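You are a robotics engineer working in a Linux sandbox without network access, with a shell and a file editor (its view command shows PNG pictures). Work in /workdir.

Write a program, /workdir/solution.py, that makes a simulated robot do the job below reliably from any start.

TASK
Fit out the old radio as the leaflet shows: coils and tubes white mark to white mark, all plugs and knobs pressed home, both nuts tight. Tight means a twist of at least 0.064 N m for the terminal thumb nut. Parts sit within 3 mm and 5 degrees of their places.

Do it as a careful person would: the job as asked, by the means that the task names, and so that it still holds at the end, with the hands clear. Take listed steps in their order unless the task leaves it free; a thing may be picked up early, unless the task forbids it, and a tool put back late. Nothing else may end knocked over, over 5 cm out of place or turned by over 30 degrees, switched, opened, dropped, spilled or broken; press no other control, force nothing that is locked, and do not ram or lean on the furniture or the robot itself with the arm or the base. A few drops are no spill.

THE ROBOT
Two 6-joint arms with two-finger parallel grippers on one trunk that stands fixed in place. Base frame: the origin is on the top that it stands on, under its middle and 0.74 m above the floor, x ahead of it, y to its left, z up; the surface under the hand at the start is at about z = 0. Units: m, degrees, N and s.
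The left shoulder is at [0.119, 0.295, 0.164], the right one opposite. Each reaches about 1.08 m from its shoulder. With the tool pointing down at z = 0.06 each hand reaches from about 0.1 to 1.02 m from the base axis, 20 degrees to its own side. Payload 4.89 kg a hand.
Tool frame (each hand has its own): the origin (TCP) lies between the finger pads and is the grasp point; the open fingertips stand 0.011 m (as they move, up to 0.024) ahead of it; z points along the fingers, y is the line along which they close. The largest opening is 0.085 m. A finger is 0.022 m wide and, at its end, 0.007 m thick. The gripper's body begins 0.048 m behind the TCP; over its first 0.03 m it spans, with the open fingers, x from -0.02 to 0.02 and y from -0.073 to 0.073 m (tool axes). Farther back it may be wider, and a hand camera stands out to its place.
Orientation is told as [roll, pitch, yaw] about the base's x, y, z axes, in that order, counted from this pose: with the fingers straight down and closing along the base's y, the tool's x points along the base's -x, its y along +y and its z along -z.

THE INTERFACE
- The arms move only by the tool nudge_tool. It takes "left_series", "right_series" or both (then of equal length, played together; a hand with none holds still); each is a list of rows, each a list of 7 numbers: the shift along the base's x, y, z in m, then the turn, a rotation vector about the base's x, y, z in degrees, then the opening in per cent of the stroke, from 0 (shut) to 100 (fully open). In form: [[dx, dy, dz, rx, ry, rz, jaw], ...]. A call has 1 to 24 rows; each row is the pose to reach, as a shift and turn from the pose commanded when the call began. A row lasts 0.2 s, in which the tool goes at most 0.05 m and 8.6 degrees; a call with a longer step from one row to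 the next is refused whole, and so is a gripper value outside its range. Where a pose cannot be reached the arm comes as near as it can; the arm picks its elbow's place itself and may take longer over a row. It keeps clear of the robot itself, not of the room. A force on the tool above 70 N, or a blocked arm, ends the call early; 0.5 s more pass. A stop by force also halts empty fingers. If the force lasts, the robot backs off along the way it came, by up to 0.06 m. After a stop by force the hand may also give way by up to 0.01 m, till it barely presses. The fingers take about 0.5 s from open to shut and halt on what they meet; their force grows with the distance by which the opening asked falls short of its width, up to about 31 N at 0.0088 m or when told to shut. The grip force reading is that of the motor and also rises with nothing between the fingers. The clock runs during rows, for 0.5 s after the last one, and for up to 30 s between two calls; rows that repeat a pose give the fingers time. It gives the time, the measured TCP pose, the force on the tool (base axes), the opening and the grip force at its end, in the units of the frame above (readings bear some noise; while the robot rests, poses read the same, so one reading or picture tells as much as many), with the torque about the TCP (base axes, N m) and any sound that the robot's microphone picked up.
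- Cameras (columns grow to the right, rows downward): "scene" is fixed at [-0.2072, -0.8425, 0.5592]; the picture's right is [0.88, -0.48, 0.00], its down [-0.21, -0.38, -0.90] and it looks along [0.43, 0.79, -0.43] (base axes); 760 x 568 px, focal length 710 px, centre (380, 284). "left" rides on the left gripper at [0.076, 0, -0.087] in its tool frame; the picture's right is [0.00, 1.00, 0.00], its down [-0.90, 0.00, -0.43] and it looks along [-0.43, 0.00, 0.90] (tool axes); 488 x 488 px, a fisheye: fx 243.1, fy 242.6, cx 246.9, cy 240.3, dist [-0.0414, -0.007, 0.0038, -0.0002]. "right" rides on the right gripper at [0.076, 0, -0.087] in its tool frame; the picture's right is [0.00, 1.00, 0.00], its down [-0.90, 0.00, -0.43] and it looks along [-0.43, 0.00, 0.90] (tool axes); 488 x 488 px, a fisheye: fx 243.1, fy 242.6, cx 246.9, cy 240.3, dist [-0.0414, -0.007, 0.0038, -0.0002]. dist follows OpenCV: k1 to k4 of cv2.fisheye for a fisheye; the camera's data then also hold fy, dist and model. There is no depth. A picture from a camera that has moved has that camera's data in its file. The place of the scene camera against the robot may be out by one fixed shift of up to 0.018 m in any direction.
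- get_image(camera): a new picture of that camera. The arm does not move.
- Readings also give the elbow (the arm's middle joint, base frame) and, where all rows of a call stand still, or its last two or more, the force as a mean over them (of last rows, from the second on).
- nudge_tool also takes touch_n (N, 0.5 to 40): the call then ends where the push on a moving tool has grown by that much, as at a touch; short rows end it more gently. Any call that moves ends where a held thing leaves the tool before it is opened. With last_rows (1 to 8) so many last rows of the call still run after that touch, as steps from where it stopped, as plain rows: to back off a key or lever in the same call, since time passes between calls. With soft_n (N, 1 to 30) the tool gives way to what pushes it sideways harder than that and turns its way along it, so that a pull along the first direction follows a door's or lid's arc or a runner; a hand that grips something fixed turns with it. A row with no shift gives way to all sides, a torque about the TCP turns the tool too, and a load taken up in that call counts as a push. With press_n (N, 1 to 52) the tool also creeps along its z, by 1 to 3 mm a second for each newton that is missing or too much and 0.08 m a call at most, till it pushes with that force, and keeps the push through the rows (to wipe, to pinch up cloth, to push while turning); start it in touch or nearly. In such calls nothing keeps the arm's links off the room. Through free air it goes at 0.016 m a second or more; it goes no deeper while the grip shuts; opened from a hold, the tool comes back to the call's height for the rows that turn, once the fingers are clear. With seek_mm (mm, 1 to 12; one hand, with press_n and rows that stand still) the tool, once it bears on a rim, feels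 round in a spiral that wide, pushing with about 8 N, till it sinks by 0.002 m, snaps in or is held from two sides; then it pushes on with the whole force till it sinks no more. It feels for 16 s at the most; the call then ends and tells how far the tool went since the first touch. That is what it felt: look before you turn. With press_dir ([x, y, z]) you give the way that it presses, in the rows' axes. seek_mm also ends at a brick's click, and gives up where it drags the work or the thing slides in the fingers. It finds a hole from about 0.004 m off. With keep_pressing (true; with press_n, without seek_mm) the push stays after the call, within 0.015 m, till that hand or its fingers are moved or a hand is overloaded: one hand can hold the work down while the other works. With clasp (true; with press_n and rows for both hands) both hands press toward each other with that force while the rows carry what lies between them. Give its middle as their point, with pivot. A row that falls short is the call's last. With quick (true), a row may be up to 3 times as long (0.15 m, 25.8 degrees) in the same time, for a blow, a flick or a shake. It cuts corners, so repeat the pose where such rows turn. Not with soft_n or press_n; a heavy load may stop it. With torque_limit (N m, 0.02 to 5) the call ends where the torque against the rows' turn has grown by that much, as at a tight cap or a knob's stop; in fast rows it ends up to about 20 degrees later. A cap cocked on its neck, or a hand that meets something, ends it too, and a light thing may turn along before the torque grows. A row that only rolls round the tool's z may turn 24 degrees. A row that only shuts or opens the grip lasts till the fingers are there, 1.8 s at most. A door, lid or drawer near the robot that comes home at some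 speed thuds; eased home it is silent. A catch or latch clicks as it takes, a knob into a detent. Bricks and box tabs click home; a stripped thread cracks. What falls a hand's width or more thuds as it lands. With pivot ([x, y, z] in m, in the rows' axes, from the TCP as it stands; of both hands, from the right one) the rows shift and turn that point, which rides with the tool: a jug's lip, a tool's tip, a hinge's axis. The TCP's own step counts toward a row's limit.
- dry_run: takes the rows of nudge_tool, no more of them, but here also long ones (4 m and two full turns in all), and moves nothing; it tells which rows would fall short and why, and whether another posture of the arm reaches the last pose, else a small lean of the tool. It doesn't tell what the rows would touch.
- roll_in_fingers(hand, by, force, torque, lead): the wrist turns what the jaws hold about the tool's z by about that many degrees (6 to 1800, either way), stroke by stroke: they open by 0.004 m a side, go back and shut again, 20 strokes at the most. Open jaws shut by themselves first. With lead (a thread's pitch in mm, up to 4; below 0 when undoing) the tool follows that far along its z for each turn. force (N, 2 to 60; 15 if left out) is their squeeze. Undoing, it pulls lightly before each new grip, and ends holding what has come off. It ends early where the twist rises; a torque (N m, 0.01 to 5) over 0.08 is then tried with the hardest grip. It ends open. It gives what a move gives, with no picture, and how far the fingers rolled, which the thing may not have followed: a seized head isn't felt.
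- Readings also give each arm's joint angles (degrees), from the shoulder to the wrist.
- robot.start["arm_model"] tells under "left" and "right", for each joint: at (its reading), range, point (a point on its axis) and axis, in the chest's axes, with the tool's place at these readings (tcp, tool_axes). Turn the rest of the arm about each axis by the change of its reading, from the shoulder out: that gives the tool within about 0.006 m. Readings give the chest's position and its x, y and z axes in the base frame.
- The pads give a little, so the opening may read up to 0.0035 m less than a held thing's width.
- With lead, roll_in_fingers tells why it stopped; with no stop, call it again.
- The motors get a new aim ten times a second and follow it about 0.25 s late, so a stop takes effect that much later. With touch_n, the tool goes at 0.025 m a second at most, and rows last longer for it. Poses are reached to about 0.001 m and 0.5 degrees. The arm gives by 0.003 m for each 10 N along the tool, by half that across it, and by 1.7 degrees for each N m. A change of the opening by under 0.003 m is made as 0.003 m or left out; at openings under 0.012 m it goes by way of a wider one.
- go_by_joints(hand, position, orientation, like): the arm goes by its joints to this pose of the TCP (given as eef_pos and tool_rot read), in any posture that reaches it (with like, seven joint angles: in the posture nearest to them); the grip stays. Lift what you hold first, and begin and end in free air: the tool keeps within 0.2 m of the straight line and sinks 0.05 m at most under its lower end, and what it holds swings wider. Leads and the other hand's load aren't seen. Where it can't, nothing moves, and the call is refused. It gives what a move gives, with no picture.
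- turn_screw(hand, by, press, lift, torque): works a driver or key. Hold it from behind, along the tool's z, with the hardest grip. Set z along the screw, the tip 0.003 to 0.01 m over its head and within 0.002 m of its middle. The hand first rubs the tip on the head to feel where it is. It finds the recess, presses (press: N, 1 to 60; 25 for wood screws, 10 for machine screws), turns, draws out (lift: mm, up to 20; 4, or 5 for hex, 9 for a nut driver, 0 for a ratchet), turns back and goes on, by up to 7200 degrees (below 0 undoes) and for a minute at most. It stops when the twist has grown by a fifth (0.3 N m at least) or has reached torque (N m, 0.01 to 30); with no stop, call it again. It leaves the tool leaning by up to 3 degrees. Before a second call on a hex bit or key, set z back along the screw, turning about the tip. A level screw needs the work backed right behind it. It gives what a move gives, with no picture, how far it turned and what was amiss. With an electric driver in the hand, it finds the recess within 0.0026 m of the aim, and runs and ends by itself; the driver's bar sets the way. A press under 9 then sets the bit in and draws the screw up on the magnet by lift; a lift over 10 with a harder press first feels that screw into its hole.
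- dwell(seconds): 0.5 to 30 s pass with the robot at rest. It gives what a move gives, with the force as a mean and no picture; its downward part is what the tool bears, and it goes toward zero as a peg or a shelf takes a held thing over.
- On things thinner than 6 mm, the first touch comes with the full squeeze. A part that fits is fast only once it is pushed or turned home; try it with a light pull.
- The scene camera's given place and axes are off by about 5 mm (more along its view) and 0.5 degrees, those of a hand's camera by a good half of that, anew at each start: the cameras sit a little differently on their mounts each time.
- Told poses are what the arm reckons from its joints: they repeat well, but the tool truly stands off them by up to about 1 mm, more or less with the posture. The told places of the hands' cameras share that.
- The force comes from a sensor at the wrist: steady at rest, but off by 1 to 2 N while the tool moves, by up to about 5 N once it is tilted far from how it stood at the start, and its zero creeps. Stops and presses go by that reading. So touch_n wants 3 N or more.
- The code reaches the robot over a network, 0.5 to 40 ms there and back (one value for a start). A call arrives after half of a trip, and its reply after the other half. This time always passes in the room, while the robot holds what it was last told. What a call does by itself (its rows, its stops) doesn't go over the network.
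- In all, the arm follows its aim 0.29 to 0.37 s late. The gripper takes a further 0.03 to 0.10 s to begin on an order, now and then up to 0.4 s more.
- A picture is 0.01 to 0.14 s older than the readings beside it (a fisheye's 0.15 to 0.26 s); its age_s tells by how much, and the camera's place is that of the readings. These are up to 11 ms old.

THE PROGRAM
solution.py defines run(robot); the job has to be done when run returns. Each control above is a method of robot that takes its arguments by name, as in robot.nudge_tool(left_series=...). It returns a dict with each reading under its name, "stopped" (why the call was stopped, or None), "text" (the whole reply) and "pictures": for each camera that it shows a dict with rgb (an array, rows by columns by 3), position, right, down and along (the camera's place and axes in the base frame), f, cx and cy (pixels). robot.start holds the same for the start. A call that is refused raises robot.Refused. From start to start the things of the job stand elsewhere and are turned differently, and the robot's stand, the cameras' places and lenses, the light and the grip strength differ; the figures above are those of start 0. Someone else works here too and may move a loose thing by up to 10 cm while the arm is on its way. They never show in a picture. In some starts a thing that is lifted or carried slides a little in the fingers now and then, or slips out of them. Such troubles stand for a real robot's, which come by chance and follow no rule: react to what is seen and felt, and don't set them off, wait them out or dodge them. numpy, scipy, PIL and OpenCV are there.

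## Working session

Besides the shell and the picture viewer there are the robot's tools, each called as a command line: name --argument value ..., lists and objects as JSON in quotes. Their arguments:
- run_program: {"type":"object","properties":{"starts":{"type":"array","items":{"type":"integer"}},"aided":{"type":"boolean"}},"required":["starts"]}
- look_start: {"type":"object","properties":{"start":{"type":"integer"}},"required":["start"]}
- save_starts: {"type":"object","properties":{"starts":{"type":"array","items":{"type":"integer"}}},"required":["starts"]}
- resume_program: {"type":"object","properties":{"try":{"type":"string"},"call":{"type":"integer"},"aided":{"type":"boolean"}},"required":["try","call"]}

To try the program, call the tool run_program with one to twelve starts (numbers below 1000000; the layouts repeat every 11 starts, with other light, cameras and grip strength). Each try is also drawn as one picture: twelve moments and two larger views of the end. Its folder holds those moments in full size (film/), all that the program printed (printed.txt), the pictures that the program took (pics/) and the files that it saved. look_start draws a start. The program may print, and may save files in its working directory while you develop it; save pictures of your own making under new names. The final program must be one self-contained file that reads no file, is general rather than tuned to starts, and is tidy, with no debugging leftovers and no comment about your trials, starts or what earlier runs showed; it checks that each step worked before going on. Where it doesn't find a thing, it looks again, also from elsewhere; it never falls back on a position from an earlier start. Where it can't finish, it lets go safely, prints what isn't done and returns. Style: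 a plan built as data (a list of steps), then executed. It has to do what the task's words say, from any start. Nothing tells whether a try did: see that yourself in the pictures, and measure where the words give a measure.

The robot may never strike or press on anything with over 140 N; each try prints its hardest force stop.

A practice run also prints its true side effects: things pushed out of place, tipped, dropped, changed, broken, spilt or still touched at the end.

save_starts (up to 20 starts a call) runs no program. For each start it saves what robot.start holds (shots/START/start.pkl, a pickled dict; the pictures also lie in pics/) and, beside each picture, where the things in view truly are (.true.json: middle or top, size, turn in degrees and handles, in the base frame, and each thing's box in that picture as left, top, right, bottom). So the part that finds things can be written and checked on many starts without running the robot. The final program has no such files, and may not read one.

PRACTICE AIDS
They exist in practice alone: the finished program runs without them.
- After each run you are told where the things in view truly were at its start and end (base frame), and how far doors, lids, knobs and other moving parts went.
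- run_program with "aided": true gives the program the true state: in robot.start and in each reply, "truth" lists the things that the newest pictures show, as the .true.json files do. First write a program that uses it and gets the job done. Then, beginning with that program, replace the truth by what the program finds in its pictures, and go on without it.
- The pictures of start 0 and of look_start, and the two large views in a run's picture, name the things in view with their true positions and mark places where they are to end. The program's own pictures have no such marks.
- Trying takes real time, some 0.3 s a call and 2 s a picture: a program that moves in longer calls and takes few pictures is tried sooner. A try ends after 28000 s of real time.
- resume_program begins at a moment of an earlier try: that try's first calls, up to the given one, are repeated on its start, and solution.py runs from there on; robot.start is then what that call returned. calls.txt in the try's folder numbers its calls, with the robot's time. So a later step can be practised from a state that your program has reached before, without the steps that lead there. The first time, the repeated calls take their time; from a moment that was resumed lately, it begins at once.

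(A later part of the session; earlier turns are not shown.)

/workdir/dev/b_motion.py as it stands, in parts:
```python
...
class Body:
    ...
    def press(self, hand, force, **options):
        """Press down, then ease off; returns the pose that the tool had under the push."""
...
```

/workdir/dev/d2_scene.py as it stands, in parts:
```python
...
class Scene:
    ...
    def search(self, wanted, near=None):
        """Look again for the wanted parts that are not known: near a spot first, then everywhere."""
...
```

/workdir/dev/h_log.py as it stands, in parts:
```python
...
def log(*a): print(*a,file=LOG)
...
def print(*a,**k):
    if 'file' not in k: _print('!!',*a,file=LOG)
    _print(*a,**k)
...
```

run_program --starts '[22,23,24,25,26,27,28,29,30,31,32]' --aided true

```text
start 22: the program ran to its end; ended at 761 s after 453 calls; force stops 0; side effects: none; picture: runs/012_start22/film.png
truly, at the start (base frame, m): breadboard radio middle [0.221, -0.039, 0.033], turned 79.0 degrees; green radio coil middle [0.504, 0.275, 0.017], turned 39.0 degrees; red radio coil middle [0.44, -0.008, 0.017], turned -123.0 degrees; detector tube middle [0.116, 0.274, 0.017], turned 111.0 degrees; amplifier tube middle [0.468, 0.184, 0.017], turned -69.0 degrees; amplifier tube middle [0.433, 0.099, 0.017], turned 117.0 degrees; amplifier tube middle [0.241, 0.393, 0.017], turned 129.0 degrees; tuning dial middle [0.306, -0.38, 0.013], turned 61.0 degrees; tuning dial middle [0.424, -0.431, 0.013], turned -55.0 degrees; filament knob middle [0.437, -0.177, 0.013], turned 166.0 degrees; terminal thumb nut middle [0.375, -0.221, 0.006], turned 6.0 degrees; terminal thumb nut middle [0.407, -0.282, 0.006], turned 79.0 degrees; leaflet middle [0.622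, -0.04, 0.133], turned -90.0 degrees; tube holder middle [0.333, 0.255, 0.01], turned -90.0 degrees
truly, at the end (base frame, m): breadboard radio middle [0.221, -0.039, 0.033], turned 79.0 degrees; green radio coil middle [0.143, -0.166, 0.068], turned 79.0 degrees; red radio coil middle [0.165, -0.056, 0.068], turned 79.0 degrees; detector tube middle [0.176, -0.002, 0.081], turned 79.0 degrees; amplifier tube middle [0.187, 0.053, 0.081], turned 79.0 degrees; amplifier tube middle [0.154, -0.111, 0.081], turned 79.0 degrees; amplifier tube middle [0.196, 0.109, 0.081], turned 79.0 degrees; tuning dial middle [0.238, -0.173, 0.066], turned 65.0 degrees; tuning dial middle [0.254, -0.088, 0.066], turned -54.0 degrees; filament knob middle [0.274, -0.009, 0.054], turned 170.0 degrees; terminal thumb nut middle [0.288, 0.05, 0.045], turned -39.0 degrees; terminal thumb nut middle [0.297, 0.099, 0.045], turned -89.0 degrees; leaflet middle [0.622, -0.04, 0.133], turned -90.0 degrees; tube holder middle [0.333, 0.255, 0.01], turned -90.0 degrees
The radio is fitted out.
wall 1722 sim 760.8 calls 453

start 23: the program ran to its end; ended at 789 s after 466 calls; force stops 0; side effects: none; picture: runs/012_start23/film.png
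truly, at the start (base frame, m): breadboard radio middle [0.312, -0.053, 0.033], turned -12.0 degrees; green radio coil middle [0.48, 0.266, 0.017], turned -160.0 degrees; red radio coil middle [0.206, 0.153, 0.017], turned 2.0 degrees; detector tube middle [0.271, 0.119, 0.017], turned -141.0 degrees; amplifier tube middle [0.103, 0.152, 0.017], turned 108.0 degrees; amplifier tube middle [0.234, 0.38, 0.017], turned -99.0 degrees; amplifier tube middle [0.463, 0.158, 0.017], turned 16.0 degrees; tuning dial middle [0.363, -0.371, 0.013], turned 99.0 degrees; tuning dial middle [0.219, -0.39, 0.013], turned -104.0 degrees; filament knob middle [0.314, -0.238, 0.013], turned 50.0 degrees; terminal thumb nut middle [0.164, -0.263, 0.006], turned 89.0 degrees; terminal thumb nut middle [0.2, -0.204, 0.006], turned -170.0 degrees; leaflet middle [0.628, -0.081, 0.133], turned -91.0 degrees; tube holder middle [0.333, 0.255, 0.01], turned -90.0 degrees
truly, at the end (base frame, m): breadboard radio middle [0.312, -0.053, 0.033], turned -12.0 degrees; green radio coil middle [0.187, 0.027, 0.068], turned -12.0 degrees; red radio coil middle [0.296, 0.004, 0.068], turned -12.0 degrees; detector tube middle [0.35, -0.008, 0.081], turned -12.0 degrees; amplifier tube middle [0.405, -0.02, 0.081], turned -12.0 degrees; amplifier tube middle [0.461, -0.032, 0.081], turned -12.0 degrees; amplifier tube middle [0.241, 0.016, 0.081], turned -12.0 degrees; tuning dial middle [0.178, -0.067, 0.066], turned 105.0 degrees; tuning dial middle [0.262, -0.085, 0.066], turned -87.0 degrees; filament knob middle [0.342, -0.107, 0.054], turned 51.0 degrees; terminal thumb nut middle [0.449, -0.132, 0.045], turned 140.0 degrees; terminal thumb nut middle [0.4, -0.121, 0.045], turned -10.0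 degrees; leaflet middle [0.628, -0.081, 0.133], turned -91.0 degrees; tube holder middle [0.333, 0.255, 0.01], turned -90.0 degrees
tuning dial on shaft 2: the right hand fell short of its aim
The radio is fitted out.
wall 1749 sim 788.5 calls 466

start 24: the program ran to its end; ended at 701 s after 516 calls; force stops 1, the hardest at 96 N; side effects: br tube3 is still touched; picture: runs/012_start24/film.png
truly, at the start (base frame, m): breadboard radio middle [0.216, -0.018, 0.033], turned 89.0 degrees; green radio coil middle [0.43, 0.388, 0.017], turned -41.0 degrees; red radio coil middle [0.41, 0.235, 0.017], turned 58.0 degrees; detector tube middle [0.209, 0.453, 0.017], turned 176.0 degrees; amplifier tube middle [0.079, 0.272, 0.017], turned 101.0 degrees; amplifier tube middle [0.382, 0.115, 0.017], turned -17.0 degrees; amplifier tube middle [0.312, 0.42, 0.017], turned -57.0 degrees; tuning dial middle [0.052, -0.223, 0.013], turned 142.0 degrees; tuning dial middle [0.481, -0.28, 0.013], turned 139.0 degrees; filament knob middle [0.361, -0.079, 0.013], turned -78.0 degrees; terminal thumb nut middle [0.426, -0.122, 0.006], turned 148.0 degrees; terminal thumb nut middle [0.14, -0.275, 0.006], turned 175.0 degrees; leaflet middle [0.583, 0.008, 0.133], turned -89.0 degrees; tube holder middle [0.283, 0.305, 0.01], turned -90.0 degrees
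truly, at the end (base frame, m): breadboard radio middle [0.216, -0.018, 0.033], turned 89.0 degrees; green radio coil middle [0.161, -0.158, 0.07], turned 89.0 degrees; red radio coil middle [0.165, -0.044, 0.068], turned 89.0 degrees; detector tube middle [0.165, 0.012, 0.081], turned 89.0 degrees; amplifier tube middle [0.183, -0.09, 0.056], turned 101.0 degrees; amplifier tube middle [0.207, -0.16, 0.048], turned -17.0 degrees; amplifier tube middle [0.028, -0.082, 0.068], turned 1.0 degrees; tuning dial middle [0.052, -0.223, 0.013], turned 142.0 degrees; tuning dial middle [0.481, -0.28, 0.013], turned 139.0 degrees; filament knob middle [0.361, -0.079, 0.013], turned -78.0 degrees; terminal thumb nut middle [0.426, -0.122, 0.006], turned 148.0 degrees; terminal thumb nut middle [0.14, -0.275, 0.006], turned 175.0 degrees; tube holder middle [0.283, 0.305, 0.01], turned -90.0 degrees
amplifier tube in socket 2: it is not home
amplifier tube in socket 2: it is not home
amplifier tube in socket 2: the left hand was stopped in row 2 (left hand): the force on the tool passed its limit at 96 N (the readings are from after the stop); the commanded pose is now the measured one
amplifier tube in socket 2: it is not home
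amplifier tube in socket 2: the right arm finds no free way to [ 0.289 -0.331  0.095]
amplifier tube in socket 2: the right arm finds no free way to [ 0.289 -0.331  0.095]
amplifier tube in socket 2: the right arm finds no free way to [ 0.289 -0.331  0.095]
amplifier tube in socket 2: the right arm finds no free way to [ 0.289 -0.331  0.095]
Clearing away: the right arm finds no free way to [ 0.289 -0.331  0.095]
Clearing away: the right arm finds no free way to [ 0.289 -0.331  0.095]
Clearing away: the right arm finds no free way to [ 0.289 -0.331  0.095]
Clearing away: the right arm finds no free way to [ 0.289 -0.331  0.095]
Not done: amplifier tube in socket 2
Not done: amplifier tube in socket 5
Not done: amplifier tube in socket 6
Not done: tuning dial on shaft 1
Not done: tuning dial on shaft 2
Not done: filament knob on shaft 3
Not done: thumb nut on terminal 1
Not done: thumb nut on terminal 2
wall 1645 sim 701.3 calls 516

start 25: the program ran to its end; ended at 825 s after 483 calls; force stops 0; side effects: none; picture: runs/012_start25/film.png
truly, at the start (base frame, m): breadboard radio middle [0.4, -0.011, 0.033], turned 84.0 degrees; green radio coil middle [0.243, 0.133, 0.017], turned -141.0 degrees; red radio coil middle [0.166, 0.138, 0.017], turned 85.0 degrees; detector tube middle [0.492, 0.244, 0.017], turned 149.0 degrees; amplifier tube middle [0.303, 0.38, 0.017], turned -102.0 degrees; amplifier tube middle [0.473, 0.382, 0.017], turned 94.0 degrees; amplifier tube middle [0.172, 0.273, 0.017], turned 20.0 degrees; tuning dial middle [0.184, -0.025, 0.013], turned -80.0 degrees; tuning dial middle [0.232, -0.352, 0.013], turned 158.0 degrees; filament knob middle [0.505, -0.375, 0.013], turned 30.0 degrees; terminal thumb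 nut middle [0.36, -0.298, 0.006], turned -128.0 degrees; leaflet middle [0.631, -0.053, 0.133], turned -90.0 degrees; tube holder middle [0.333, 0.255, 0.01], turned -90.0 degrees
truly, at the end (base frame, m): breadboard radio middle [0.4, -0.011, 0.033], turned 84.0 degrees; green radio coil middle [0.334, -0.145, 0.068], turned 84.0 degrees; red radio coil middle [0.345, -0.034, 0.068], turned 84.0 degrees; detector tube middle [0.351, 0.022, 0.081], turned 84.0 degrees; amplifier tube middle [0.356, 0.078, 0.081], turned 84.0 degrees; amplifier tube middle [0.34, -0.089, 0.081], turned 84.0 degrees; amplifier tube middle [0.363, 0.133, 0.081], turned 84.0 degrees; tuning dial middle [0.429, -0.143, 0.066], turned -85.0 degrees; tuning dial middle [0.437, -0.057, 0.066], turned 151.0 degrees; filament knob middle [0.45, 0.024, 0.054], turned 25.0 degrees; terminal thumb nut middle [0.458, 0.084, 0.045], turned -131.0 degrees; terminal thumb nut middle [0.462, 0.133, 0.045], turned 121.0 degrees; leaflet middle [0.631, -0.053, 0.133], turned -90.0 degrees; tube holder middle [0.333, 0.255, 0.01], turned -90.0 degrees
The radio is fitted out.
wall 1753 sim 824.5 calls 483

start 26: the program ran to its end; ended at 910 s after 528 calls; force stops 0; side effects: none; picture: runs/012_start26/film.png
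truly, at the start (base frame, m): breadboard radio middle [0.404, 0.049, 0.033], turned 92.0 degrees; green radio coil middle [0.079, 0.216, 0.017], turned 29.0 degrees; red radio coil middle [0.294, 0.484, 0.017], turned -49.0 degrees; detector tube middle [0.469, 0.476, 0.017], turned 159.0 degrees; amplifier tube middle [0.234, 0.107, 0.017], turned 36.0 degrees; amplifier tube middle [0.332, 0.267, 0.017], turned 62.0 degrees; amplifier tube middle [0.273, 0.185, 0.017], turned -24.0 degrees; tuning dial middle [0.221, -0.108, 0.013], turned 108.0 degrees; tuning dial middle [0.191, -0.317, 0.013], turned -95.0 degrees; filament knob middle [0.255, -0.002, 0.013], turned 5.0 degrees; terminal thumb nut middle [0.442, -0.393, 0.006], turned 132.0 degrees; terminal thumb nut middle [0.465, -0.321, 0.006], turned -17.0 degrees; leaflet middle [0.615, 0.038, 0.133], turned -90.0 degrees; tube holder middle [0.333, 0.355, 0.01], turned -90.0 degrees
truly, at the end (base frame, m): breadboard radio middle [0.404, 0.049, 0.033], turned 92.0 degrees; green radio coil middle [0.358, -0.093, 0.068], turned 92.0 degrees; red radio coil middle [0.353, 0.02, 0.068], turned 92.0 degrees; detector tube middle [0.35, 0.074, 0.081], turned 92.0 degrees; amplifier tube middle [0.355, -0.037, 0.081], turned 92.0 degrees; amplifier tube middle [0.346, 0.187, 0.081], turned 92.0 degrees; amplifier tube middle [0.349, 0.13, 0.081], turned 92.0 degrees; tuning dial middle [0.451, -0.077, 0.066], turned 110.0 degrees; tuning dial middle [0.447, 0.009, 0.066], turned -93.0 degrees; filament knob middle [0.448, 0.091, 0.054], turned 8.0 degrees; terminal thumb nut middle [0.446, 0.201, 0.045], turned -41.0 degrees; terminal thumb nut middle [0.448, 0.151, 0.045], turned -67.0 degrees; leaflet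 middle [0.615, 0.038, 0.133], turned -90.0 degrees
amplifier tube in socket 5: the fingers missed it
amplifier tube in socket 5: the fingers missed it
amplifier tube in socket 5: the fingers missed it
amplifier tube in socket 6: the fingers missed it
amplifier tube in socket 6: the fingers missed it
amplifier tube in socket 6: the fingers missed it
amplifier tube in socket 6: the fingers missed it
The radio is fitted out.
wall 2033 sim 910.1 calls 528

start 27: the program ran to its end; ended at 945 s after 527 calls; force stops 0; side effects: none; picture: runs/012_start27/film.png
truly, at the start (base frame, m): breadboard radio middle [0.263, -0.09, 0.033], turned -90.0 degrees; green radio coil middle [0.379, 0.36, 0.017], turned -161.0 degrees; red radio coil middle [0.142, 0.162, 0.017], turned 176.0 degrees; detector tube middle [0.11, -0.011, 0.017], turned 168.0 degrees; amplifier tube middle [0.486, 0.171, 0.017], turned 96.0 degrees; amplifier tube middle [0.313, 0.121, 0.017], turned 107.0 degrees; amplifier tube middle [0.223, 0.378, 0.017], turned 2.0 degrees; tuning dial middle [0.238, -0.529, 0.013], turned 101.0 degrees; tuning dial middle [0.338, -0.341, 0.013], turned 58.0 degrees; filament knob middle [0.396, -0.076, 0.013], turned -166.0 degrees; terminal thumb nut middle [0.36, -0.445, 0.006], turned -81.0 degrees; terminal thumb nut middle [0.124, -0.192, 0.006], turned 20.0 degrees; leaflet middle [0.551, -0.136, 0.133], turned -88.0 degrees
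truly, at the end (base frame, m): breadboard radio middle [0.263, -0.09, 0.033], turned -90.0 degrees; green radio coil middle [0.315, 0.05, 0.068], turned -90.0 degrees; red radio coil middle [0.315, -0.063, 0.068], turned -90.0 degrees; detector tube middle [0.314, -0.118, 0.081], turned -90.0 degrees; amplifier tube middle [0.314, -0.006, 0.081], turned -90.0 degrees; amplifier tube middle [0.315, -0.23, 0.081], turned -90.0 degrees; amplifier tube middle [0.315, -0.173, 0.081], turned -90.0 degrees; tuning dial middle [0.221, -0.048, 0.066], turned 116.0 degrees; tuning dial middle [0.221, 0.038, 0.066], turned 58.0 degrees; filament knob middle [0.217, -0.13, 0.054], turned -166.0 degrees; terminal thumb nut middle [0.215, -0.19, 0.045], turned -103.0 degrees; terminal thumb nut middle [0.215, -0.24, 0.045], turned 27.0 degrees; leaflet middle [0.551, -0.136, 0.133], turned -88.0 degrees; tube holder middle [0.283, 0.205, 0.01], turned -90.0 degrees
amplifier tube in socket 6: the fingers missed it
amplifier tube in socket 6: the fingers missed it
amplifier tube in socket 6: the fingers missed it
amplifier tube in socket 6: the fingers missed it
amplifier tube in socket 6: there is no room for the fingers
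amplifier tube in socket 6: the fingers missed it
The radio is fitted out.
wall 2138 sim 944.7 calls 527

start 28: the program ran to its end; ended at 819 s after 478 calls; force stops 0; side effects: none; picture: runs/012_start28/film.png
truly, at the start (base frame, m): breadboard radio middle [0.288, 0.026, 0.033], turned -88.0 degrees; green radio coil middle [0.136, 0.286, 0.017], turned 155.0 degrees; red radio coil middle [0.429, 0.171, 0.017], turned 152.0 degrees; detector tube middle [0.428, 0.067, 0.017], turned 169.0 degrees; amplifier tube middle [0.344, 0.477, 0.017], turned 119.0 degrees; amplifier tube middle [0.485, 0.403, 0.017], turned -39.0 degrees; amplifier tube middle [0.444, 0.284, 0.017], turned -41.0 degrees; tuning dial middle [0.234, -0.389, 0.013], turned -70.0 degrees; tuning dial middle [0.407, -0.354, 0.013], turned 8.0 degrees; filament knob middle [0.474, -0.23, 0.013], turned 29.0 degrees; terminal thumb nut middle [0.486, -0.06, 0.006], turned 106.0 degrees; terminal thumb nut middle [0.395, -0.201, 0.006], turned 85.0 degrees; leaflet middle [0.62, 0.066, 0.133], turned -89.0 degrees; tube holder middle [0.333, 0.355, 0.01], turned -90.0 degrees
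truly, at the end (base frame, m): breadboard radio middle [0.288, 0.026, 0.033], turned -88.0 degrees; green radio coil middle [0.335, 0.168, 0.068], turned -88.0 degrees; red radio coil middle [0.339, 0.056, 0.068], turned -88.0 degrees; detector tube middle [0.341, 0.0, 0.081], turned -88.0 degrees; amplifier tube middle [0.345, -0.111, 0.081], turned -88.0 degrees; amplifier tube middle [0.344, -0.056, 0.081], turned -88.0 degrees; amplifier tube middle [0.337, 0.112, 0.081], turned -88.0 degrees; tuning dial middle [0.244, 0.067, 0.066], turned -70.0 degrees; tuning dial middle [0.241, 0.153, 0.066], turned 10.0 degrees; filament knob middle [0.244, -0.015, 0.054], turned 28.0 degrees; terminal thumb nut middle [0.246, -0.125, 0.045], turned -90.0 degrees; terminal thumb nut middle [0.244, -0.075, 0.045], turned 141.0 degrees; leaflet middle [0.62, 0.066, 0.133], turned -89.0 degrees; tube holder middle [0.333, 0.355, 0.01], turned -90.0 degrees
filament knob on shaft 3: the fingers missed it
filament knob on shaft 3: it is no longer where it was seen
The radio is fitted out.
wall 1798 sim 819.2 calls 478

start 29: the program ran to its end; ended at 931 s after 642 calls; force stops 0; side effects: none; picture: runs/012_start29/film.png
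truly, at the start (base frame, m): breadboard radio middle [0.215, -0.075, 0.033], turned -100.0 degrees; green radio coil middle [0.536, 0.332, 0.017], turned 79.0 degrees; red radio coil middle [0.114, 0.19, 0.017], turned 55.0 degrees; detector tube middle [0.431, -0.005, 0.017], turned 154.0 degrees; amplifier tube middle [0.178, 0.35, 0.017], turned -37.0 degrees; amplifier tube middle [0.406, 0.11, 0.017], turned -123.0 degrees; amplifier tube middle [0.294, 0.366, 0.02], turned 37.0 degrees; tuning dial middle [0.197, -0.325, 0.013], turned 179.0 degrees; tuning dial middle [0.441, -0.242, 0.013], turned -48.0 degrees; filament knob middle [0.436, -0.116, 0.013], turned -96.0 degrees; terminal thumb nut middle [0.363, -0.338, 0.006], turned 149.0 degrees; terminal thumb nut middle [0.356, -0.463, 0.006], turned 60.0 degrees; leaflet middle [0.622, -0.04, 0.133], turned -90.0 degrees; tube holder middle [0.333, 0.255, 0.01], turned -90.0 degrees
truly, at the end (base frame, m): breadboard radio middle [0.215, -0.075, 0.033], turned -100.0 degrees; green radio coil middle [0.29, 0.054, 0.068], turned -100.0 degrees; red radio coil middle [0.271, -0.056, 0.068], turned -100.0 degrees; detector tube middle [0.262, -0.113, 0.084], turned -100.0 degrees; amplifier tube middle [0.178, 0.35, 0.017], turned -37.0 degrees; amplifier tube middle [0.406, 0.11, 0.017], turned -123.0 degrees; amplifier tube middle [0.294, 0.366, 0.02], turned 37.0 degrees; tuning dial middle [0.197, -0.325, 0.013], turned 179.0 degrees; tuning dial middle [0.441, -0.242, 0.013], turned -48.0 degrees; filament knob middle [0.436, -0.116, 0.013], turned -96.0 degrees; terminal thumb nut middle [0.363, -0.338, 0.006], turned 149.0 degrees; terminal thumb nut middle [0.356, -0.463, 0.006], turned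 60.0 degrees; leaflet middle [0.622, -0.04, 0.133], turned -90.0 degrees; tube holder middle [0.333, 0.255, 0.01], turned -90.0 degrees
detector tube in socket 4: it is not home
detector tube in socket 4: it was not found
detector tube in socket 4: it was not found
detector tube in socket 4: it was not found
detector tube in socket 4: it was not found
detector tube in socket 4: it was not found
detector tube in socket 4: it was not found
detector tube in socket 4: it was not found
Not done: detector tube in socket 4
Not done: amplifier tube in socket 2
Not done: amplifier tube in socket 5
Not done: amplifier tube in socket 6
Not done: tuning dial on shaft 1
Not done: tuning dial on shaft 2
Not done: filament knob on shaft 3
Not done: thumb nut on terminal 1
Not done: thumb nut on terminal 2
wall 1921 sim 930.6 calls 642

start 30: the program ran to its end; ended at 521 s after 383 calls; force stops 7, the hardest at 80 N; side effects: br tube3 is still touched; picture: runs/012_start30/film.png
truly, at the start (base frame, m): breadboard radio middle [0.278, -0.077, 0.033], turned -29.0 degrees; green radio coil middle [0.451, 0.187, 0.017], turned -23.0 degrees; red radio coil middle [0.179, 0.271, 0.017], turned 29.0 degrees; detector tube middle [0.318, 0.153, 0.021], turned -131.0 degrees; amplifier tube middle [0.243, 0.361, 0.017], turned -66.0 degrees; amplifier tube middle [0.462, 0.403, 0.017], turned 45.0 degrees; amplifier tube middle [0.194, 0.14, 0.017], turned 141.0 degrees; tuning dial middle [0.359, -0.348, 0.013], turned -90.0 degrees; tuning dial middle [0.172, -0.344, 0.013], turned -126.0 degrees; filament knob middle [0.265, -0.523, 0.013], turned 130.0 degrees; terminal thumb nut middle [0.562, -0.356, 0.006], turned -19.0 degrees; terminal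 thumb nut middle [0.449, -0.377, 0.006], turned -174.0 degrees; leaflet middle [0.626, 0.067, 0.133], turned -91.0 degrees; tube holder middle [0.333, 0.255, 0.01], turned -90.0 degrees
truly, at the end (base frame, m): breadboard radio middle [0.277, -0.077, 0.033], turned -29.0 degrees; green radio coil middle [0.181, 0.037, 0.068], turned -29.0 degrees; red radio coil middle [0.279, -0.019, 0.068], turned -29.0 degrees; detector tube middle [0.327, -0.046, 0.081], turned -29.0 degrees; amplifier tube middle [0.243, 0.361, 0.017], turned -66.0 degrees; amplifier tube middle [0.224, 0.008, 0.087], turned -29.0 degrees; amplifier tube middle [0.34, -0.034, 0.227], turned -9.0 degrees; tuning dial middle [0.359, -0.348, 0.013], turned -90.0 degrees; tuning dial middle [0.172, -0.344, 0.013], turned -126.0 degrees; filament knob middle [0.265, -0.523, 0.013], turned 130.0 degrees; terminal thumb nut middle [0.562, -0.356, 0.006], turned -19.0 degrees; terminal thumb nut middle [0.449, -0.377, 0.006], turned -174.0 degrees; tube holder middle [0.333, 0.255, 0.01], turned -90.0 degrees; leaflet middle [0.626, 0.067, 0.133], turned -91.0 degrees
detector tube in socket 4: it does not go in
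amplifier tube in socket 2: it is not home
amplifier tube in socket 2: the right hand was stopped in row 2 (right hand): the force on the tool passed its limit at 78 N (the readings are from after the stop); the commanded pose is now the measured one
amplifier tube in socket 2: the right hand was stopped in row 2 (right hand): the force on the tool passed its limit at 79 N (the readings are from after the stop); the commanded pose is now the measured one
amplifier tube in socket 2: the right hand was stopped in row 2 (right hand): the force on the tool passed its limit at 78 N (the readings are from after the stop); the commanded pose is now the measured one
amplifier tube in socket 2: the right hand was stopped in row 2 (right hand): the force on the tool passed its limit at 79 N (the readings are from after the stop); the commanded pose is now the measured one
amplifier tube in socket 2: the right hand was stopped in row 2 (right hand): the force on the tool passed its limit at 80 N (the readings are from after the stop); the commanded pose is now the measured one
amplifier tube in socket 2: the right hand was stopped in row 2 (right hand): the force on the tool passed its limit at 78 N (the readings are from after the stop); the commanded pose is now the measured one
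amplifier tube in socket 2: the right hand was stopped in row 2 (right hand): the force on the tool passed its limit at 80 N (the readings are from after the stop); the commanded pose is now the measured one
Clearing away: the other hand missed it
Clearing away: the other hand missed it
Clearing away: the other hand missed it
Clearing away: the other hand missed it
Not done: amplifier tube in socket 2
Not done: amplifier tube in socket 5
Not done: amplifier tube in socket 6
Not done: tuning dial on shaft 1
Not done: tuning dial on shaft 2
Not done: filament knob on shaft 3
Not done: thumb nut on terminal 1
Not done: thumb nut on terminal 2
wall 1272 sim 521.4 calls 383

start 31: the program ran to its end; ended at 790 s after 463 calls; force stops 1, the hardest at 70 N; side effects: none; picture: runs/012_start31/film.png
truly, at the start (base frame, m): breadboard radio middle [0.311, -0.05, 0.033], turned -92.0 degrees; green radio coil middle [0.482, 0.14, 0.017], turned 98.0 degrees; red radio coil middle [0.546, 0.331, 0.017], turned -100.0 degrees; detector tube middle [0.299, 0.407, 0.017], turned -58.0 degrees; amplifier tube middle [0.175, 0.361, 0.017], turned -67.0 degrees; amplifier tube middle [0.497, 0.243, 0.017], turned 124.0 degrees; tuning dial middle [0.559, -0.321, 0.013], turned -177.0 degrees; tuning dial middle [0.468, -0.162, 0.013], turned -176.0 degrees; terminal thumb nut middle [0.445, -0.047, 0.006], turned 10.0 degrees; terminal thumb nut middle [0.326, -0.326, 0.006], turned -23.0 degrees; leaflet middle [0.632, -0.03, 0.133], turned -90.0 degrees; tube holder middle [0.333, 0.255, 0.01], turned -90.0 degrees
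truly, at the end (base frame, m): breadboard radio middle [0.311, -0.05, 0.033], turned -92.0 degrees; green radio coil middle [0.368, 0.089, 0.068], turned -92.0 degrees; red radio coil middle [0.364, -0.024, 0.068], turned -92.0 degrees; detector tube middle [0.361, -0.08, 0.081], turned -92.0 degrees; amplifier tube middle [0.357, -0.192, 0.081], turned -92.0 degrees; amplifier tube middle [0.36, -0.135, 0.081], turned -92.0 degrees; amplifier tube middle [0.366, 0.032, 0.081], turned -92.0 degrees; tuning dial middle [0.27, -0.006, 0.066], turned -180.0 degrees; tuning dial middle [0.274, 0.08, 0.066], turned -179.0 degrees; filament knob middle [0.263, -0.088, 0.054], turned -127.0 degrees; terminal thumb nut middle [0.259, -0.148, 0.045], turned 49.0 degrees; terminal thumb nut middle [0.257, -0.198, 0.045], turned 30.0 degrees; leaflet middle [0.632, -0.03, 0.133], turned -90.0 degrees; tube holder middle [0.333, 0.255, 0.01], turned -90.0 degrees
amplifier tube in socket 6: the left arm was stopped in row 2 (left hand): the force on the tool passed its limit at 70 N (the readings are from after the stop); the commanded pose is now the measured one
The radio is fitted out.
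wall 1744 sim 789.5 calls 463

start 32: the program ran to its end; ended at 225 s after 159 calls; force stops 0; side effects: none; picture: runs/012_start32/film.png
truly, at the start (base frame, m): breadboard radio middle [0.311, -0.028, 0.033], turned -91.0 degrees; green radio coil middle [0.127, 0.127, 0.017], turned 122.0 degrees; red radio coil middle [0.518, 0.189, 0.017], turned -22.0 degrees; detector tube middle [0.457, 0.107, 0.017], turned 85.0 degrees; amplifier tube middle [0.433, 0.417, 0.017], turned 124.0 degrees; amplifier tube middle [0.386, 0.426, 0.017], turned -46.0 degrees; amplifier tube middle [0.086, 0.265, 0.017], turned -54.0 degrees; tuning dial middle [0.4, -0.438, 0.013], turned 61.0 degrees; tuning dial middle [0.21, -0.407, 0.013], turned -129.0 degrees; filament knob middle [0.461, -0.197, 0.013], turned -63.0 degrees; terminal thumb nut middle [0.347, -0.352, 0.006], turned -173.0 degrees; terminal thumb nut middle [0.323, -0.284, 0.006], turned 19.0 degrees; leaflet middle [0.622, -0.04, 0.133], turned -90.0 degrees; tube holder middle [0.333, 0.255, 0.01], turned -90.0 degrees
truly, at the end (base frame, m): breadboard radio middle [0.311, -0.028, 0.033], turned -91.0 degrees; green radio coil middle [0.231, -0.299, 0.04], turned -77.0 degrees; red radio coil middle [0.518, 0.189, 0.017], turned -22.0 degrees; detector tube middle [0.457, 0.107, 0.017], turned 85.0 degrees; amplifier tube middle [0.433, 0.417, 0.017], turned 124.0 degrees; amplifier tube middle [0.086, 0.265, 0.017], turned -54.0 degrees; tuning dial middle [0.4, -0.438, 0.013], turned 61.0 degrees; tuning dial middle [0.21, -0.407, 0.013], turned -129.0 degrees; filament knob middle [0.461, -0.197, 0.013], turned -63.0 degrees; terminal thumb nut middle [0.347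, -0.352, 0.006], turned -173.0 degrees; terminal thumb nut middle [0.323, -0.284, 0.006], turned 19.0 degrees; leaflet middle [0.622, -0.04, 0.133], turned -90.0 degrees; tube holder middle [0.333, 0.255, 0.01], turned -90.0 degrees
green coil in socket 1: the other hand missed it
green coil in socket 1: the other hand missed it
green coil in socket 1: the other hand missed it
green coil in socket 1: the other hand missed it
green coil in socket 1: the other hand missed it
green coil in socket 1: the other hand missed it
green coil in socket 1: the other hand missed it
green coil in socket 1: the other hand missed it
Not done: green coil in socket 1
Not done: red coil in socket 3
Not done: detector tube in socket 4
Not done: amplifier tube in socket 2
Not done: amplifier tube in socket 5
Not done: amplifier tube in socket 6
Not done: tuning dial on shaft 1
Not done: tuning dial on shaft 2
Not done: filament knob on shaft 3
Not done: thumb nut on terminal 1
Not done: thumb nut on terminal 2
wall 535 sim 224.5 calls 159
```

```bash
cd /workdir/runs; awk '/===== detector/,/===== amplifier tube in socket 2/' 012_start22/log.txt | cut -c1-330 | grep -v -E 'look.rest|inspect.spin|IMG'; awk '/===== thumb nut on terminal 2/,0' 012_start22/log.txt | cut -c1-500
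```

```text
===== detector tube in socket 4 wall 571
   grasp detector tube right direct at [122.0, 275.9, 16.7] tilt 15 w 30.2 spare 0.016
157 fetch.pick.approach.approach.travel.make_way.drive l t=217.9 [274.0, -43.0, 346.4] [-0.1, -0.1, 101.6] F [0.0, 0.0, 0.0] g 0.0 26.4    
158 fetch.pick.approach.approach.travel.make_way.drive l t=221.0 [84.0, -38.5, 542.9] [-0.1, -0.2, 81.3] F [0.2, 0.4, -0.1] g 0.0 26.6    
159 fetch.pick.approach.approach.travel.drive r t=225.5 [89.6, 247.6, 93.6] [15.1, -2.6, 12.5] F [0.1, 0.1, -0.8] g 46.0 0.1    
   fit fetch.pick.approach.approach.confirm.fit_resting sup 0.44 d [0.1, 1.2, 0.3] [0.8, 0.3, -0.0] cam 
162 fetch.pick.settle.glide r t=227.2 [90.0, 251.3, 74.6] [15.1, -2.5, 13.0] F [0.2, 0.2, -0.1] g 46.0 0.0    
163 fetch.pick.feel r t=229.8 [89.3, 263.5, 31.0] [15.1, -2.5, 13.0] F [0.1, 0.1, -0.9] g 46.0 0.1 {'touch_n': 6}   
164 fetch.pick.shut.grip.rest r t=231.2 [89.3, 263.5, 31.1] [15.2, -2.5, 13.0] F [0.0, 0.6, -0.4] g 30.5 33.0    
   hold right detector tube hand over [11.2, -0.0, 15.9] axis [-1.0, 0.0, 0.004] x -180.0
165 fetch.pick.glide r t=232.8 [88.8, 263.4, 96.5] [15.1, -2.5, 13.0] F [-0.1, 1.1, -1.0] g 30.5 33.0    
166 hand_over.travel.drive r t=236.9 [330.3, -3.0, 219.7] [-0.3, -45.5, 90.4] F [-1.2, 0.3, -2.5] g 30.5 32.6    
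167 hand_over.travel.drive l t=242.4 [307.8, 77.5, 371.7] [-25.8, -29.0, -55.8] F [-0.2, -0.5, 0.8] g 58.0 0.1    
168 hand_over.travel.drive l t=244.0 [329.6, 109.1, 309.5] [0.1, -45.0, -90.5] F [0.3, -0.5, 0.5] g 58.0 0.0    
   fit hand_over.refit sup 0.55 d [0.4, 0.1, 0.9] [0.0, 0.4, 0.0] cam 
173 hand_over.glide l t=246.7 [329.6, 87.6, 290.4] [0.3, -44.5, -90.3] F [0.4, -0.2, 0.3] g 58.0 0.1    
174 hand_over.feel l t=249.9 [330.0, 46.9, 247.7] [0.3, -44.6, -90.2] F [0.6, -0.1, 0.0] g 58.0 0.0 {'touch_n': 7}   
175 hand_over.shut.grip.rest l t=251.4 [330.1, 47.0, 247.6] [0.5, -44.6, -90.3] F [1.7, 1.2, 0.9] g 35.5 32.0    
   hold left detector tube inspect [-0.4, -0.0, 65.2] axis [-0.004, -0.0, -1.0] x 0.0
176 hand_over.grip.rest r t=252.8 [329.9, -3.4, 219.1] [-0.3, -45.5, 90.4] F [-0.9, -0.1, -2.0] g 58.0 0.0    
177 hand_over.glide r t=254.0 [329.5, -31.6, 247.6] [-0.3, -45.6, 90.4] F [-0.8, 0.2, -2.1] g 58.0 0.0    
178 inspect.present.travel.drive r t=255.2 [330.3, -27.7, 244.8] [-0.3, -45.5, 90.4] F [-1.3, 0.3, -2.0] g 85.3 0.1    
197 inspect.glide r t=269.4 [330.5, -63.9, 279.4] [-0.4, -45.6, 90.5] F [-1.0, 0.3, -1.8] g 85.3 0.0    
   fit inspect sup 0.71 d [1.1, 0.1, -1.2] [0.0, 0.1, 0.0] cam [-0.71, -0.39, 1.2, -0.01, 0.0, -0.03]
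   fit inspect sup 0.64 d [0.1, -0.0, -0.1] [-0.1, -0.2, 2.0] cam [-0.67, -0.43, 1.24, -0.0, -0.0, -0.01]
   hold left detector tube fit [0.8, -0.2, 66.4] axis [-0.005, 0.003, -1.0] x -58.0
198 fit.travel.make_way.drive r t=271.9 [372.4, -228.7, 389.6] [0.0, -0.5, 86.3] F [-0.1, -0.3, -0.6] g 85.3 0.0    
199 fit.travel.drive l t=274.3 [175.1, -1.0, 162.0] [-0.1, -0.4, 110.9] F [0.6, 0.2, 0.4] g 35.2 32.7    
   fit fit.refit_radio sup 0.70 d [0.2, -0.1, 0.3] [0.0, -0.0, 0.0] cam 
   home tool [175.7, -0.7, 108.0]
202 fit.push.settle.glide l t=276.2 [175.1, -0.2, 124.8] [-0.1, -0.3, 110.9] F [0.1, 0.0, 0.6] g 35.2 32.7    
203 fit.push.settle.glide l t=277.0 [176.2, -1.0, 127.0] [-0.1, -0.3, 110.9] F [-0.1, 0.2, 0.0] g 35.2 32.9    
204 fit.push.feel l t=279.1 [175.8, -1.3, 117.5] [0.0, -0.3, 110.8] F [-0.4, 0.4, 1.1] g 35.5 32.8 {'touch_n': 5} STOP stopped in row 8 (left hand): the force on the tool changed by as much as was asked; the commanded pose now li  
205 fit.push.press.rest l t=282.6 [176.3, -2.0, 107.6] [0.0, -0.6, 110.5] F [-0.7, 1.4, 1.3] g 35.2 32.3 {'press_n': 26, 'press_dir': [0, 0, -1], 'seek_mm': 3} STOP stopped in row 8 (left hand): it sank and bears again, or is held from two sides; the commanded pose is now th snap the left tool went since the first touch: [0.0005
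206 fit.push.press l t=283.4 [176.3, -2.0, 107.6] [0.0, -0.6, 110.5] F [-0.7, 1.7, 0.7] g 35.2 32.6    
207 fit.push.let_go.grip.rest l t=284.8 [176.4, -2.2, 107.7] [0.0, -0.6, 110.5] F [0.0, -0.1, 0.4] g 44.7 0.1    
208 fit.push.glide l t=286.2 [175.9, -1.7, 173.1] [0.0, -0.5, 110.5] F [0.0, -0.2, -0.5] g 44.7 0.1    
===== amplifier tube in socket 2 wall 688
===== thumb nut on terminal 2 wall 1550
   grasp thumb nut right direct at [407.0, -282.3, 5.6] tilt 0 w 18.0 spare 0.016
437 fetch.pick.approach.approach.travel.drive r t=677.5 [406.8, -282.5, 91.1] [0.0, 0.3, -105.0] F [1.4, 0.6, -1.3] g 34.0 0.1    
438 fetch.pick.approach.approach.look.rest r t=678.4 [406.9, -282.4, 91.2] [0.0, 0.3, -105.0] F [1.6, 0.5, -1.1] g 34.0 0.0    
439 fetch.pick.approach.approach.look IMG right
   fit fetch.pick.approach.approach.confirm.fit_resting sup 0.81 d [-0.1, 0.0, -0.0] [0.0, 0.0, 0.0] cam 
440 fetch.pick.settle.glide r t=679.4 [406.9, -282.4, 71.0] [0.0, 0.3, -105.0] F [1.5, -0.3, -0.7] g 34.0 0.1    
441 fetch.pick.feel r t=682.0 [407.0, -282.2, 26.0] [0.2, -0.1, -105.0] F [1.5, -0.1, -1.0] g 34.0 0.0 {'touch_n': 6}   
442 fetch.pick.shut.grip.rest r t=683.5 [407.0, -282.2, 26.0] [0.2, -0.1, -105.0] F [1.8, -0.1, -0.8] g 18.0 32.9    
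   hold right thumb nut fit [-0.1, -0.0, 25.8] axis [-0.002, 0.0, -1.0] x 0.0
443 fetch.pick.glide r t=685.1 [406.3, -282.5, 90.8] [0.2, -0.1, -105.0] F [1.2, 0.2, -2.1] g 18.0 32.8    
444 fit.travel.drive r t=689.1 [295.9, 98.7, 118.3] [0.1, -0.4, 3.8] F [1.4, -0.1, -1.1] g 18.0 33.4    
445 fit.look.rest r t=689.9 [296.2, 98.4, 118.4] [0.1, -0.3, 3.7] F [1.3, -0.5, -1.5] g 18.0 32.8    
446 fit.look IMG right
   fit fit.refit_radio sup 0.66 d [0.2, -0.3, 0.0] [0.0, 0.0, 0.1] cam 
   fit fit.refit sup 0.65 d [-0.6, -0.0, -0.1] [0.0, -0.4, 0.0] cam 
   home tool [296.8, 99.0, 63.4]
447 fit.screw.settle.glide r t=691.0 [296.5, 98.8, 79.9] [0.1, -0.3, 4.2] F [1.4, -0.1, -0.6] g 18.0 32.6    
448 fit.screw.settle.glide r t=691.8 [296.7, 98.7, 78.7] [0.1, -0.3, 4.2] F [1.6, 0.0, -1.2] g 18.0 32.6    
449 fit.screw.feel r t=693.8 [296.5, 99.3, 71.2] [0.0, -0.3, 4.2] F [1.4, 0.1, -1.1] g 18.0 33.2 {'touch_n': 4} STOP stopped in row 7 (right hand): the force on the tool changed by as much as was asked; the commanded pose now l  
450 fit.screw r t=754.5 [296.9, 99.0, 68.5] [0.0, 0.0, -96.1] F [1.0, -0.3, -1.2] g 27.5 0.0 {'by': 1800, 'lead': 0.8, 'torque': 0.1}   fingers rolled: 1000.0 | strokes: 7
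451 fit.screw.glide r t=755.9 [297.3, 99.4, 133.9] [0.0, 0.0, -96.1] F [1.0, 0.2, -0.6] g 27.5 0.1    
452 _run_module_as_main._run_code.clear_away.park.drive l t=757.7 [520.4, 202.4, 346.5] [-0.1, 0.1, -86.2] F [0.2, -0.1, 0.2] g 85.3 0.0    
453 _run_module_as_main._run_code.clear_away.park.drive r t=760.8 [521.2, -202.5, 347.4] [0.2, 0.0, -138.1] F [1.5, -0.1, -1.8] g 27.5 0.1    
!! The radio is fitted out.
```

View /workdir/runs/012_start22/film.png

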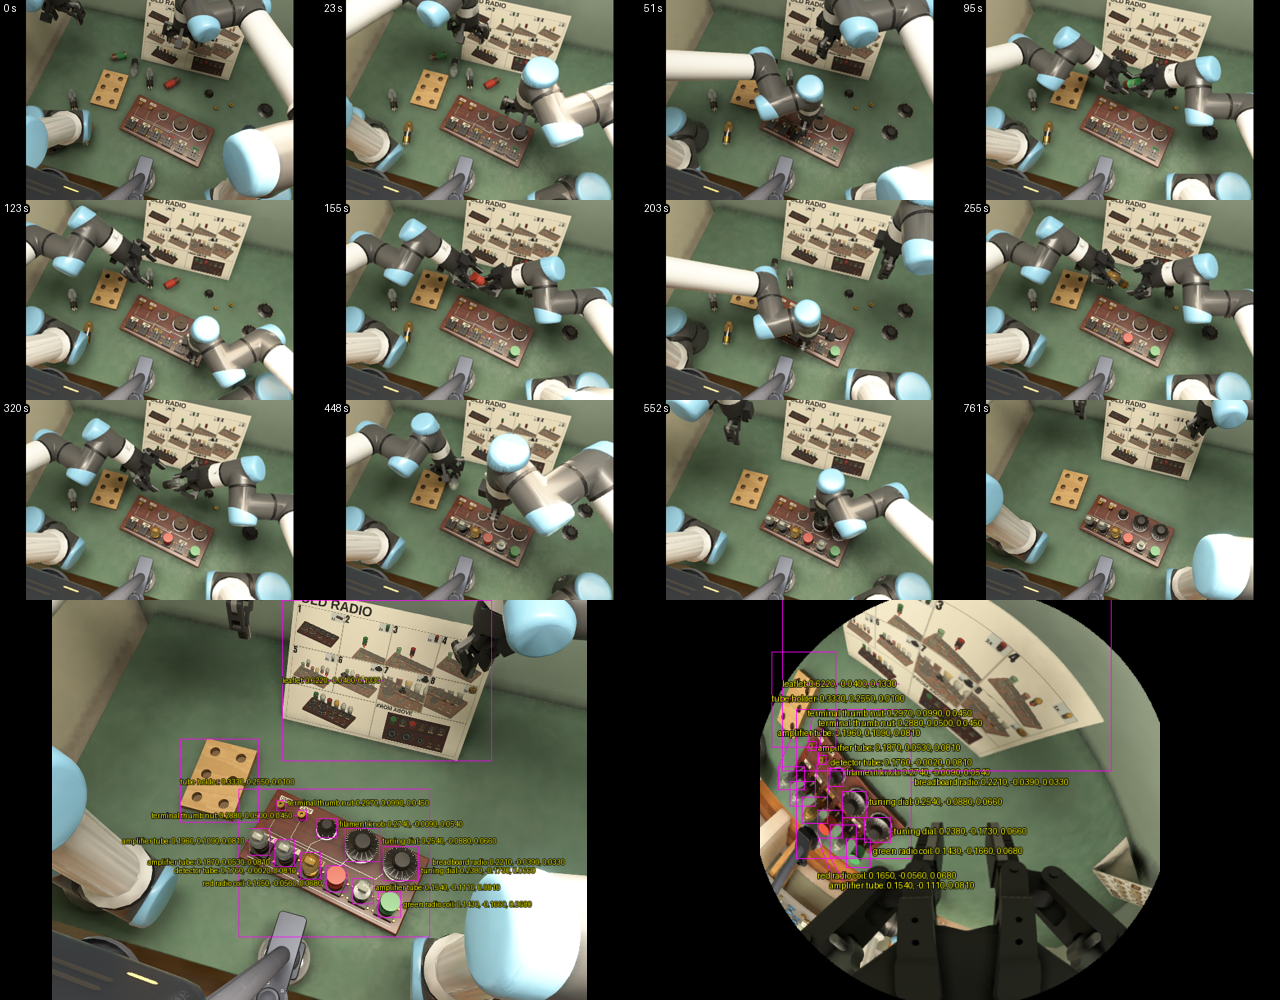

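```bash
cd /workdir/runs; grep -h 'fit.screw [lr]' 012_*/log.txt | cut -c1-260 | head -20; echo; cat > /workdir/dev/pushes.py <<'E'
import re,sys,glob,numpy as np
for d in sorted(glob.glob(f'/workdir/runs/{sys.argv[1]}_*')):
    step=''; out=[]
    for l in open(d+'/log.txt'):
        if l.startswith('====='): step=l.split()[1][:3]+l.split()[-3]
        m=re.search(r'home tool \[(.*)\]',l)
        if m: home=np.array(eval(m.group(1)))
        m=re.match(r'(\d+) (\S+) ([lr]) t=\S+ (\[.*?\]) (\[.*?\]) F (\[.*?\]) g (\S+) (\S+)',l)
        if m and re.search(r'(push|screw)\.feel$',m.group(2)):
            p=np.array(eval(m.group(4)))-home; out.append(f'| {step} {p[2]:.1f}')
        if m and re.search(r'push\.press\.rest$',m.group(2)):
            p=np.array(eval(m.group(4)))-home; out.append(f'>{p[2]:.1f}({np.hypot(*p[:2]):.1f}){"" if " snap" in l else " NOSNAP g"+m.group(7)}')
        if m and 'press_top' in m.group(2) and ' snap' in l: out.append('topsnap')
        if m and 'press_top.press.rest' in m.group(2): out.append('TOP')
    print(d[-3:],*out)
E
python3 /workdir/dev/pushes.py 012
```

```text
435 fit.screw r t=673.0 [287.1, 49.5, 65.2] [0.5, -0.4, -106.6] F [1.4, 0.3, -0.8] g 26.0 0.1 {'by': 1800, 'lead': 0.8, 'torque': 0.1}   fingers rolled: 1100.0 | strokes: 7
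450 fit.screw r t=754.5 [296.9, 99.0, 68.5] [0.0, 0.0, -96.1] F [1.0, -0.3, -1.2] g 27.5 0.0 {'by': 1800, 'lead': 0.8, 'torque': 0.1}   fingers rolled: 1000.0 | strokes: 7
446 fit.screw r t=693.9 [399.9, -121.5, 65.7] [-0.7, 0.1, -122.5] F [0.9, 0.2, 0.0] g 26.8 0.0 {'by': 1800, 'lead': 0.8, 'torque': 0.1}   fingers rolled: 1010.0 | strokes: 7
463 fit.screw l t=781.0 [448.2, -132.0, 65.1] [0.6, -0.4, 162.4] F [-0.5, 0.2, 0.2] g 26.0 0.1 {'by': 1800, 'lead': 0.8, 'torque': 0.1}   fingers rolled: 1040.0 | strokes: 7
449 fit.screw r t=704.2 [457.4, 84.0, 65.0] [-0.9, -0.1, -116.0] F [-0.5, -0.1, 0.5] g 27.1 0.1 {'by': 1800, 'lead': 0.8, 'torque': 0.1}   fingers rolled: 1070.0 | strokes: 7
480 fit.screw l t=817.2 [463.1, 133.5, 64.1] [0.1, 0.8, -171.5] F [-2.2, -0.4, -0.3] g 25.7 0.1 {'by': 1800, 'lead': 0.8, 'torque': 0.1}   fingers rolled: 1050.0 | strokes: 7
510 fit.screw r t=820.9 [448.4, 150.2, 65.3] [-0.7, -0.7, -108.3] F [0.8, 0.3, 0.9] g 27.6 0.1 {'by': 1800, 'lead': 0.8, 'torque': 0.1}   head pan, tilt: [10.5, 61.8] | fingers rolled: 1100.0 | strokes: 7
525 fit.screw r t=903.0 [446.3, 200.2, 65.7] [-0.1, -0.7, -107.9] F [0.5, 0.8, 1.0] g 26.8 0.0 {'by': 1800, 'lead': 0.8, 'torque': 0.1}   head pan, tilt: [10.5, 61.8] | fingers rolled: 1010.0 | strokes: 7
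507 fit.screw r t=846.1 [214.7, -190.4, 63.9] [-0.7, 0.3, -125.3] F [-0.3, -0.1, 0.0] g 26.9 0.0 {'by': 1800, 'lead': 0.8, 'torque': 0.1}   fingers rolled: 1070.0 | strokes: 7
524 fit.screw l t=935.6 [215.3, -240.3, 68.2] [0.0, -0.7, 139.9] F [0.3, -0.2, 0.8] g 25.9 0.1 {'by': 1800, 'lead': 0.8, 'torque': 0.1}   fingers rolled: 1090.0 | strokes: 7
461 fit.screw r t=731.3 [244.0, -75.3, 67.8] [-0.1, -0.8, -107.9] F [0.0, 0.7, -0.1] g 26.8 0.1 {'by': 1800, 'lead': 0.8, 'torque': 0.1}   fingers rolled: 1010.0 | strokes: 7
475 fit.screw r t=813.0 [245.6, -125.1, 63.9] [0.4, -0.2, -112.6] F [0.1, 0.8, -0.9] g 25.6 0.0 {'by': 1800, 'lead': 0.8, 'torque': 0.1}   fingers rolled: 1000.0 | strokes: 7
442 fit.screw l t=692.4 [258.9, -147.4, 65.3] [0.6, 0.2, 148.0] F [0.2, 0.3, 1.1] g 27.5 0.0 {'by': 1800, 'lead': 0.8, 'torque': 0.1}   stops so far: 1, the hardest at 70 N | fingers rolled: 1080.0 | strokes: 7
460 fit.screw r t=783.5 [256.7, -198.0, 64.5] [-0.2, 0.4, -127.1] F [0.7, -0.7, 0.2] g 26.8 0.0 {'by': 1800, 'lead': 0.8, 'torque': 0.1}   stops so far: 1, the hardest at 70 N | fingers rolled: 1010.0 | strokes: 7

t22 | gre1 11.4 >0.4(0.9) | red3 7.6 >2.7(2.5) NOSNAP g34.8 topsnap TOP | det4 9.5 >-0.4(1.4) | amp2 12.4 >0.5(0.8) | amp5 12.0 >5.1(3.7) NOSNAP g35.2 topsnap TOP | amp6 11.4 >-0.4(1.4) | tun1 0.8 >-0.8(1.0) | tun2 8.9 >-1.0(0.3) | fil3 9.5 >-0.7(1.3) | thu1 4.5 | thu2 7.8
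t23 | gre1 12.2 >-0.4(0.4) | red3 12.2 >0.0(1.1) | det4 11.7 >-0.2(1.1) | amp2 12.6 >1.0(0.8) | amp5 12.0 >0.1(0.9) | amp6 12.0 >0.7(0.8) | tun1 0.5 >-2.7(0.2) | tun2 0.6 >-5.4(1.4) | fil3 9.9 >-1.0(0.7) | thu1 4.8 | thu2 4.2
t24 | gre1 10.1 >2.8(0.2) TOP | red3 13.7 >2.2(0.3) TOP | det4 9.7 >2.6(2.7) TOP | amp2 14.2 >8.5(5.1) NOSNAP g35.1 TOP | amp2 16.3 >0.7(13.1) NOSNAP g34.7 TOP | amp2 6.4 >-15.3(1.7) NOSNAP g35.1 TOP
t25 | gre1 12.5 >1.5(0.3) | red3 12.4 >0.8(0.7) | det4 10.2 >0.7(0.8) | amp2 12.4 >1.5(1.0) | amp5 13.4 >2.2(0.4) TOP | amp6 13.2 >2.0(3.6) TOP | tun1 0.9 >-0.2(0.1) | tun2 1.2 >-0.5(0.4) | fil3 1.3 >1.3(0.9) NOSNAP g24.1 topsnap TOP | thu1 4.9 | thu2 4.6
t26 | gre1 12.6 >1.3(1.5) | red3 12.6 >1.6(3.2) | det4 12.0 >0.5(2.1) | amp2 14.3 >1.3(1.2) | amp5 14.1 >1.2(0.8) | amp6 12.9 >5.8(2.7) NOSNAP g35.1 topsnap TOP | tun1 1.8 >0.4(0.2) | tun2 1.8 >0.3(0.4) | fil3 1.9 >0.7(0.1) | thu1 5.5 | thu2 5.4
t27 | gre1 12.3 >0.5(0.3) | red3 7.3 >2.5(2.2) NOSNAP g35.3 topsnap TOP | det4 12.9 >-0.1(1.7) | amp2 13.1 >1.0(1.7) | amp5 12.5 >1.6(3.1) | amp6 12.5 >0.1(0.2) | tun1 0.6 >-0.4(0.1) | tun2 1.0 >-3.5(0.9) | fil3 0.6 >-0.8(0.6) | thu1 4.5 | thu2 7.6
t28 | gre1 12.8 >1.0(2.0) | red3 14.0 >1.5(0.8) | det4 12.1 >0.6(1.7) | amp2 9.2 >4.8(1.6) NOSNAP g35.2 topsnap TOP | amp5 11.9 >2.0(0.7) | amp6 13.2 >2.1(0.4) TOP | tun1 1.2 >1.0(0.5) NOSNAP g33.6 topsnap TOP | tun2 1.7 >0.2(0.4) | fil3 1.7 >0.3(0.5) | thu1 8.5 | thu2 5.5
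t29 | gre1 11.9 >0.5(0.0) | red3 10.5 >0.6(0.8) | det4 12.0 >3.4(4.1) NOSNAP g35.3 TOP
t30 | gre1 15.0 >6.5(3.9) NOSNAP g34.8 topsnap TOP | red3 12.6 >1.0(0.5) | det4 12.8 >12.6(3.8) NOSNAP g34.8 | det4 11.8 >0.3(0.5) | amp2 12.4 >4.8(4.3) NOSNAP g35.1 TOP
t31 | gre1 12.3 >1.2(2.2) | red3 11.4 >1.1(0.5) | det4 12.5 >1.2(0.9) | amp2 12.5 >2.1(0.9) TOP | amp5 11.5 >2.4(1.2) TOP | amp6 11.8 >2.0(0.5) | tun1 1.6 >0.1(0.5) | tun2 10.0 >0.0(0.5) | fil3 1.2 >0.1(0.4) | thu1 5.1 | thu2 5.0
t32
```

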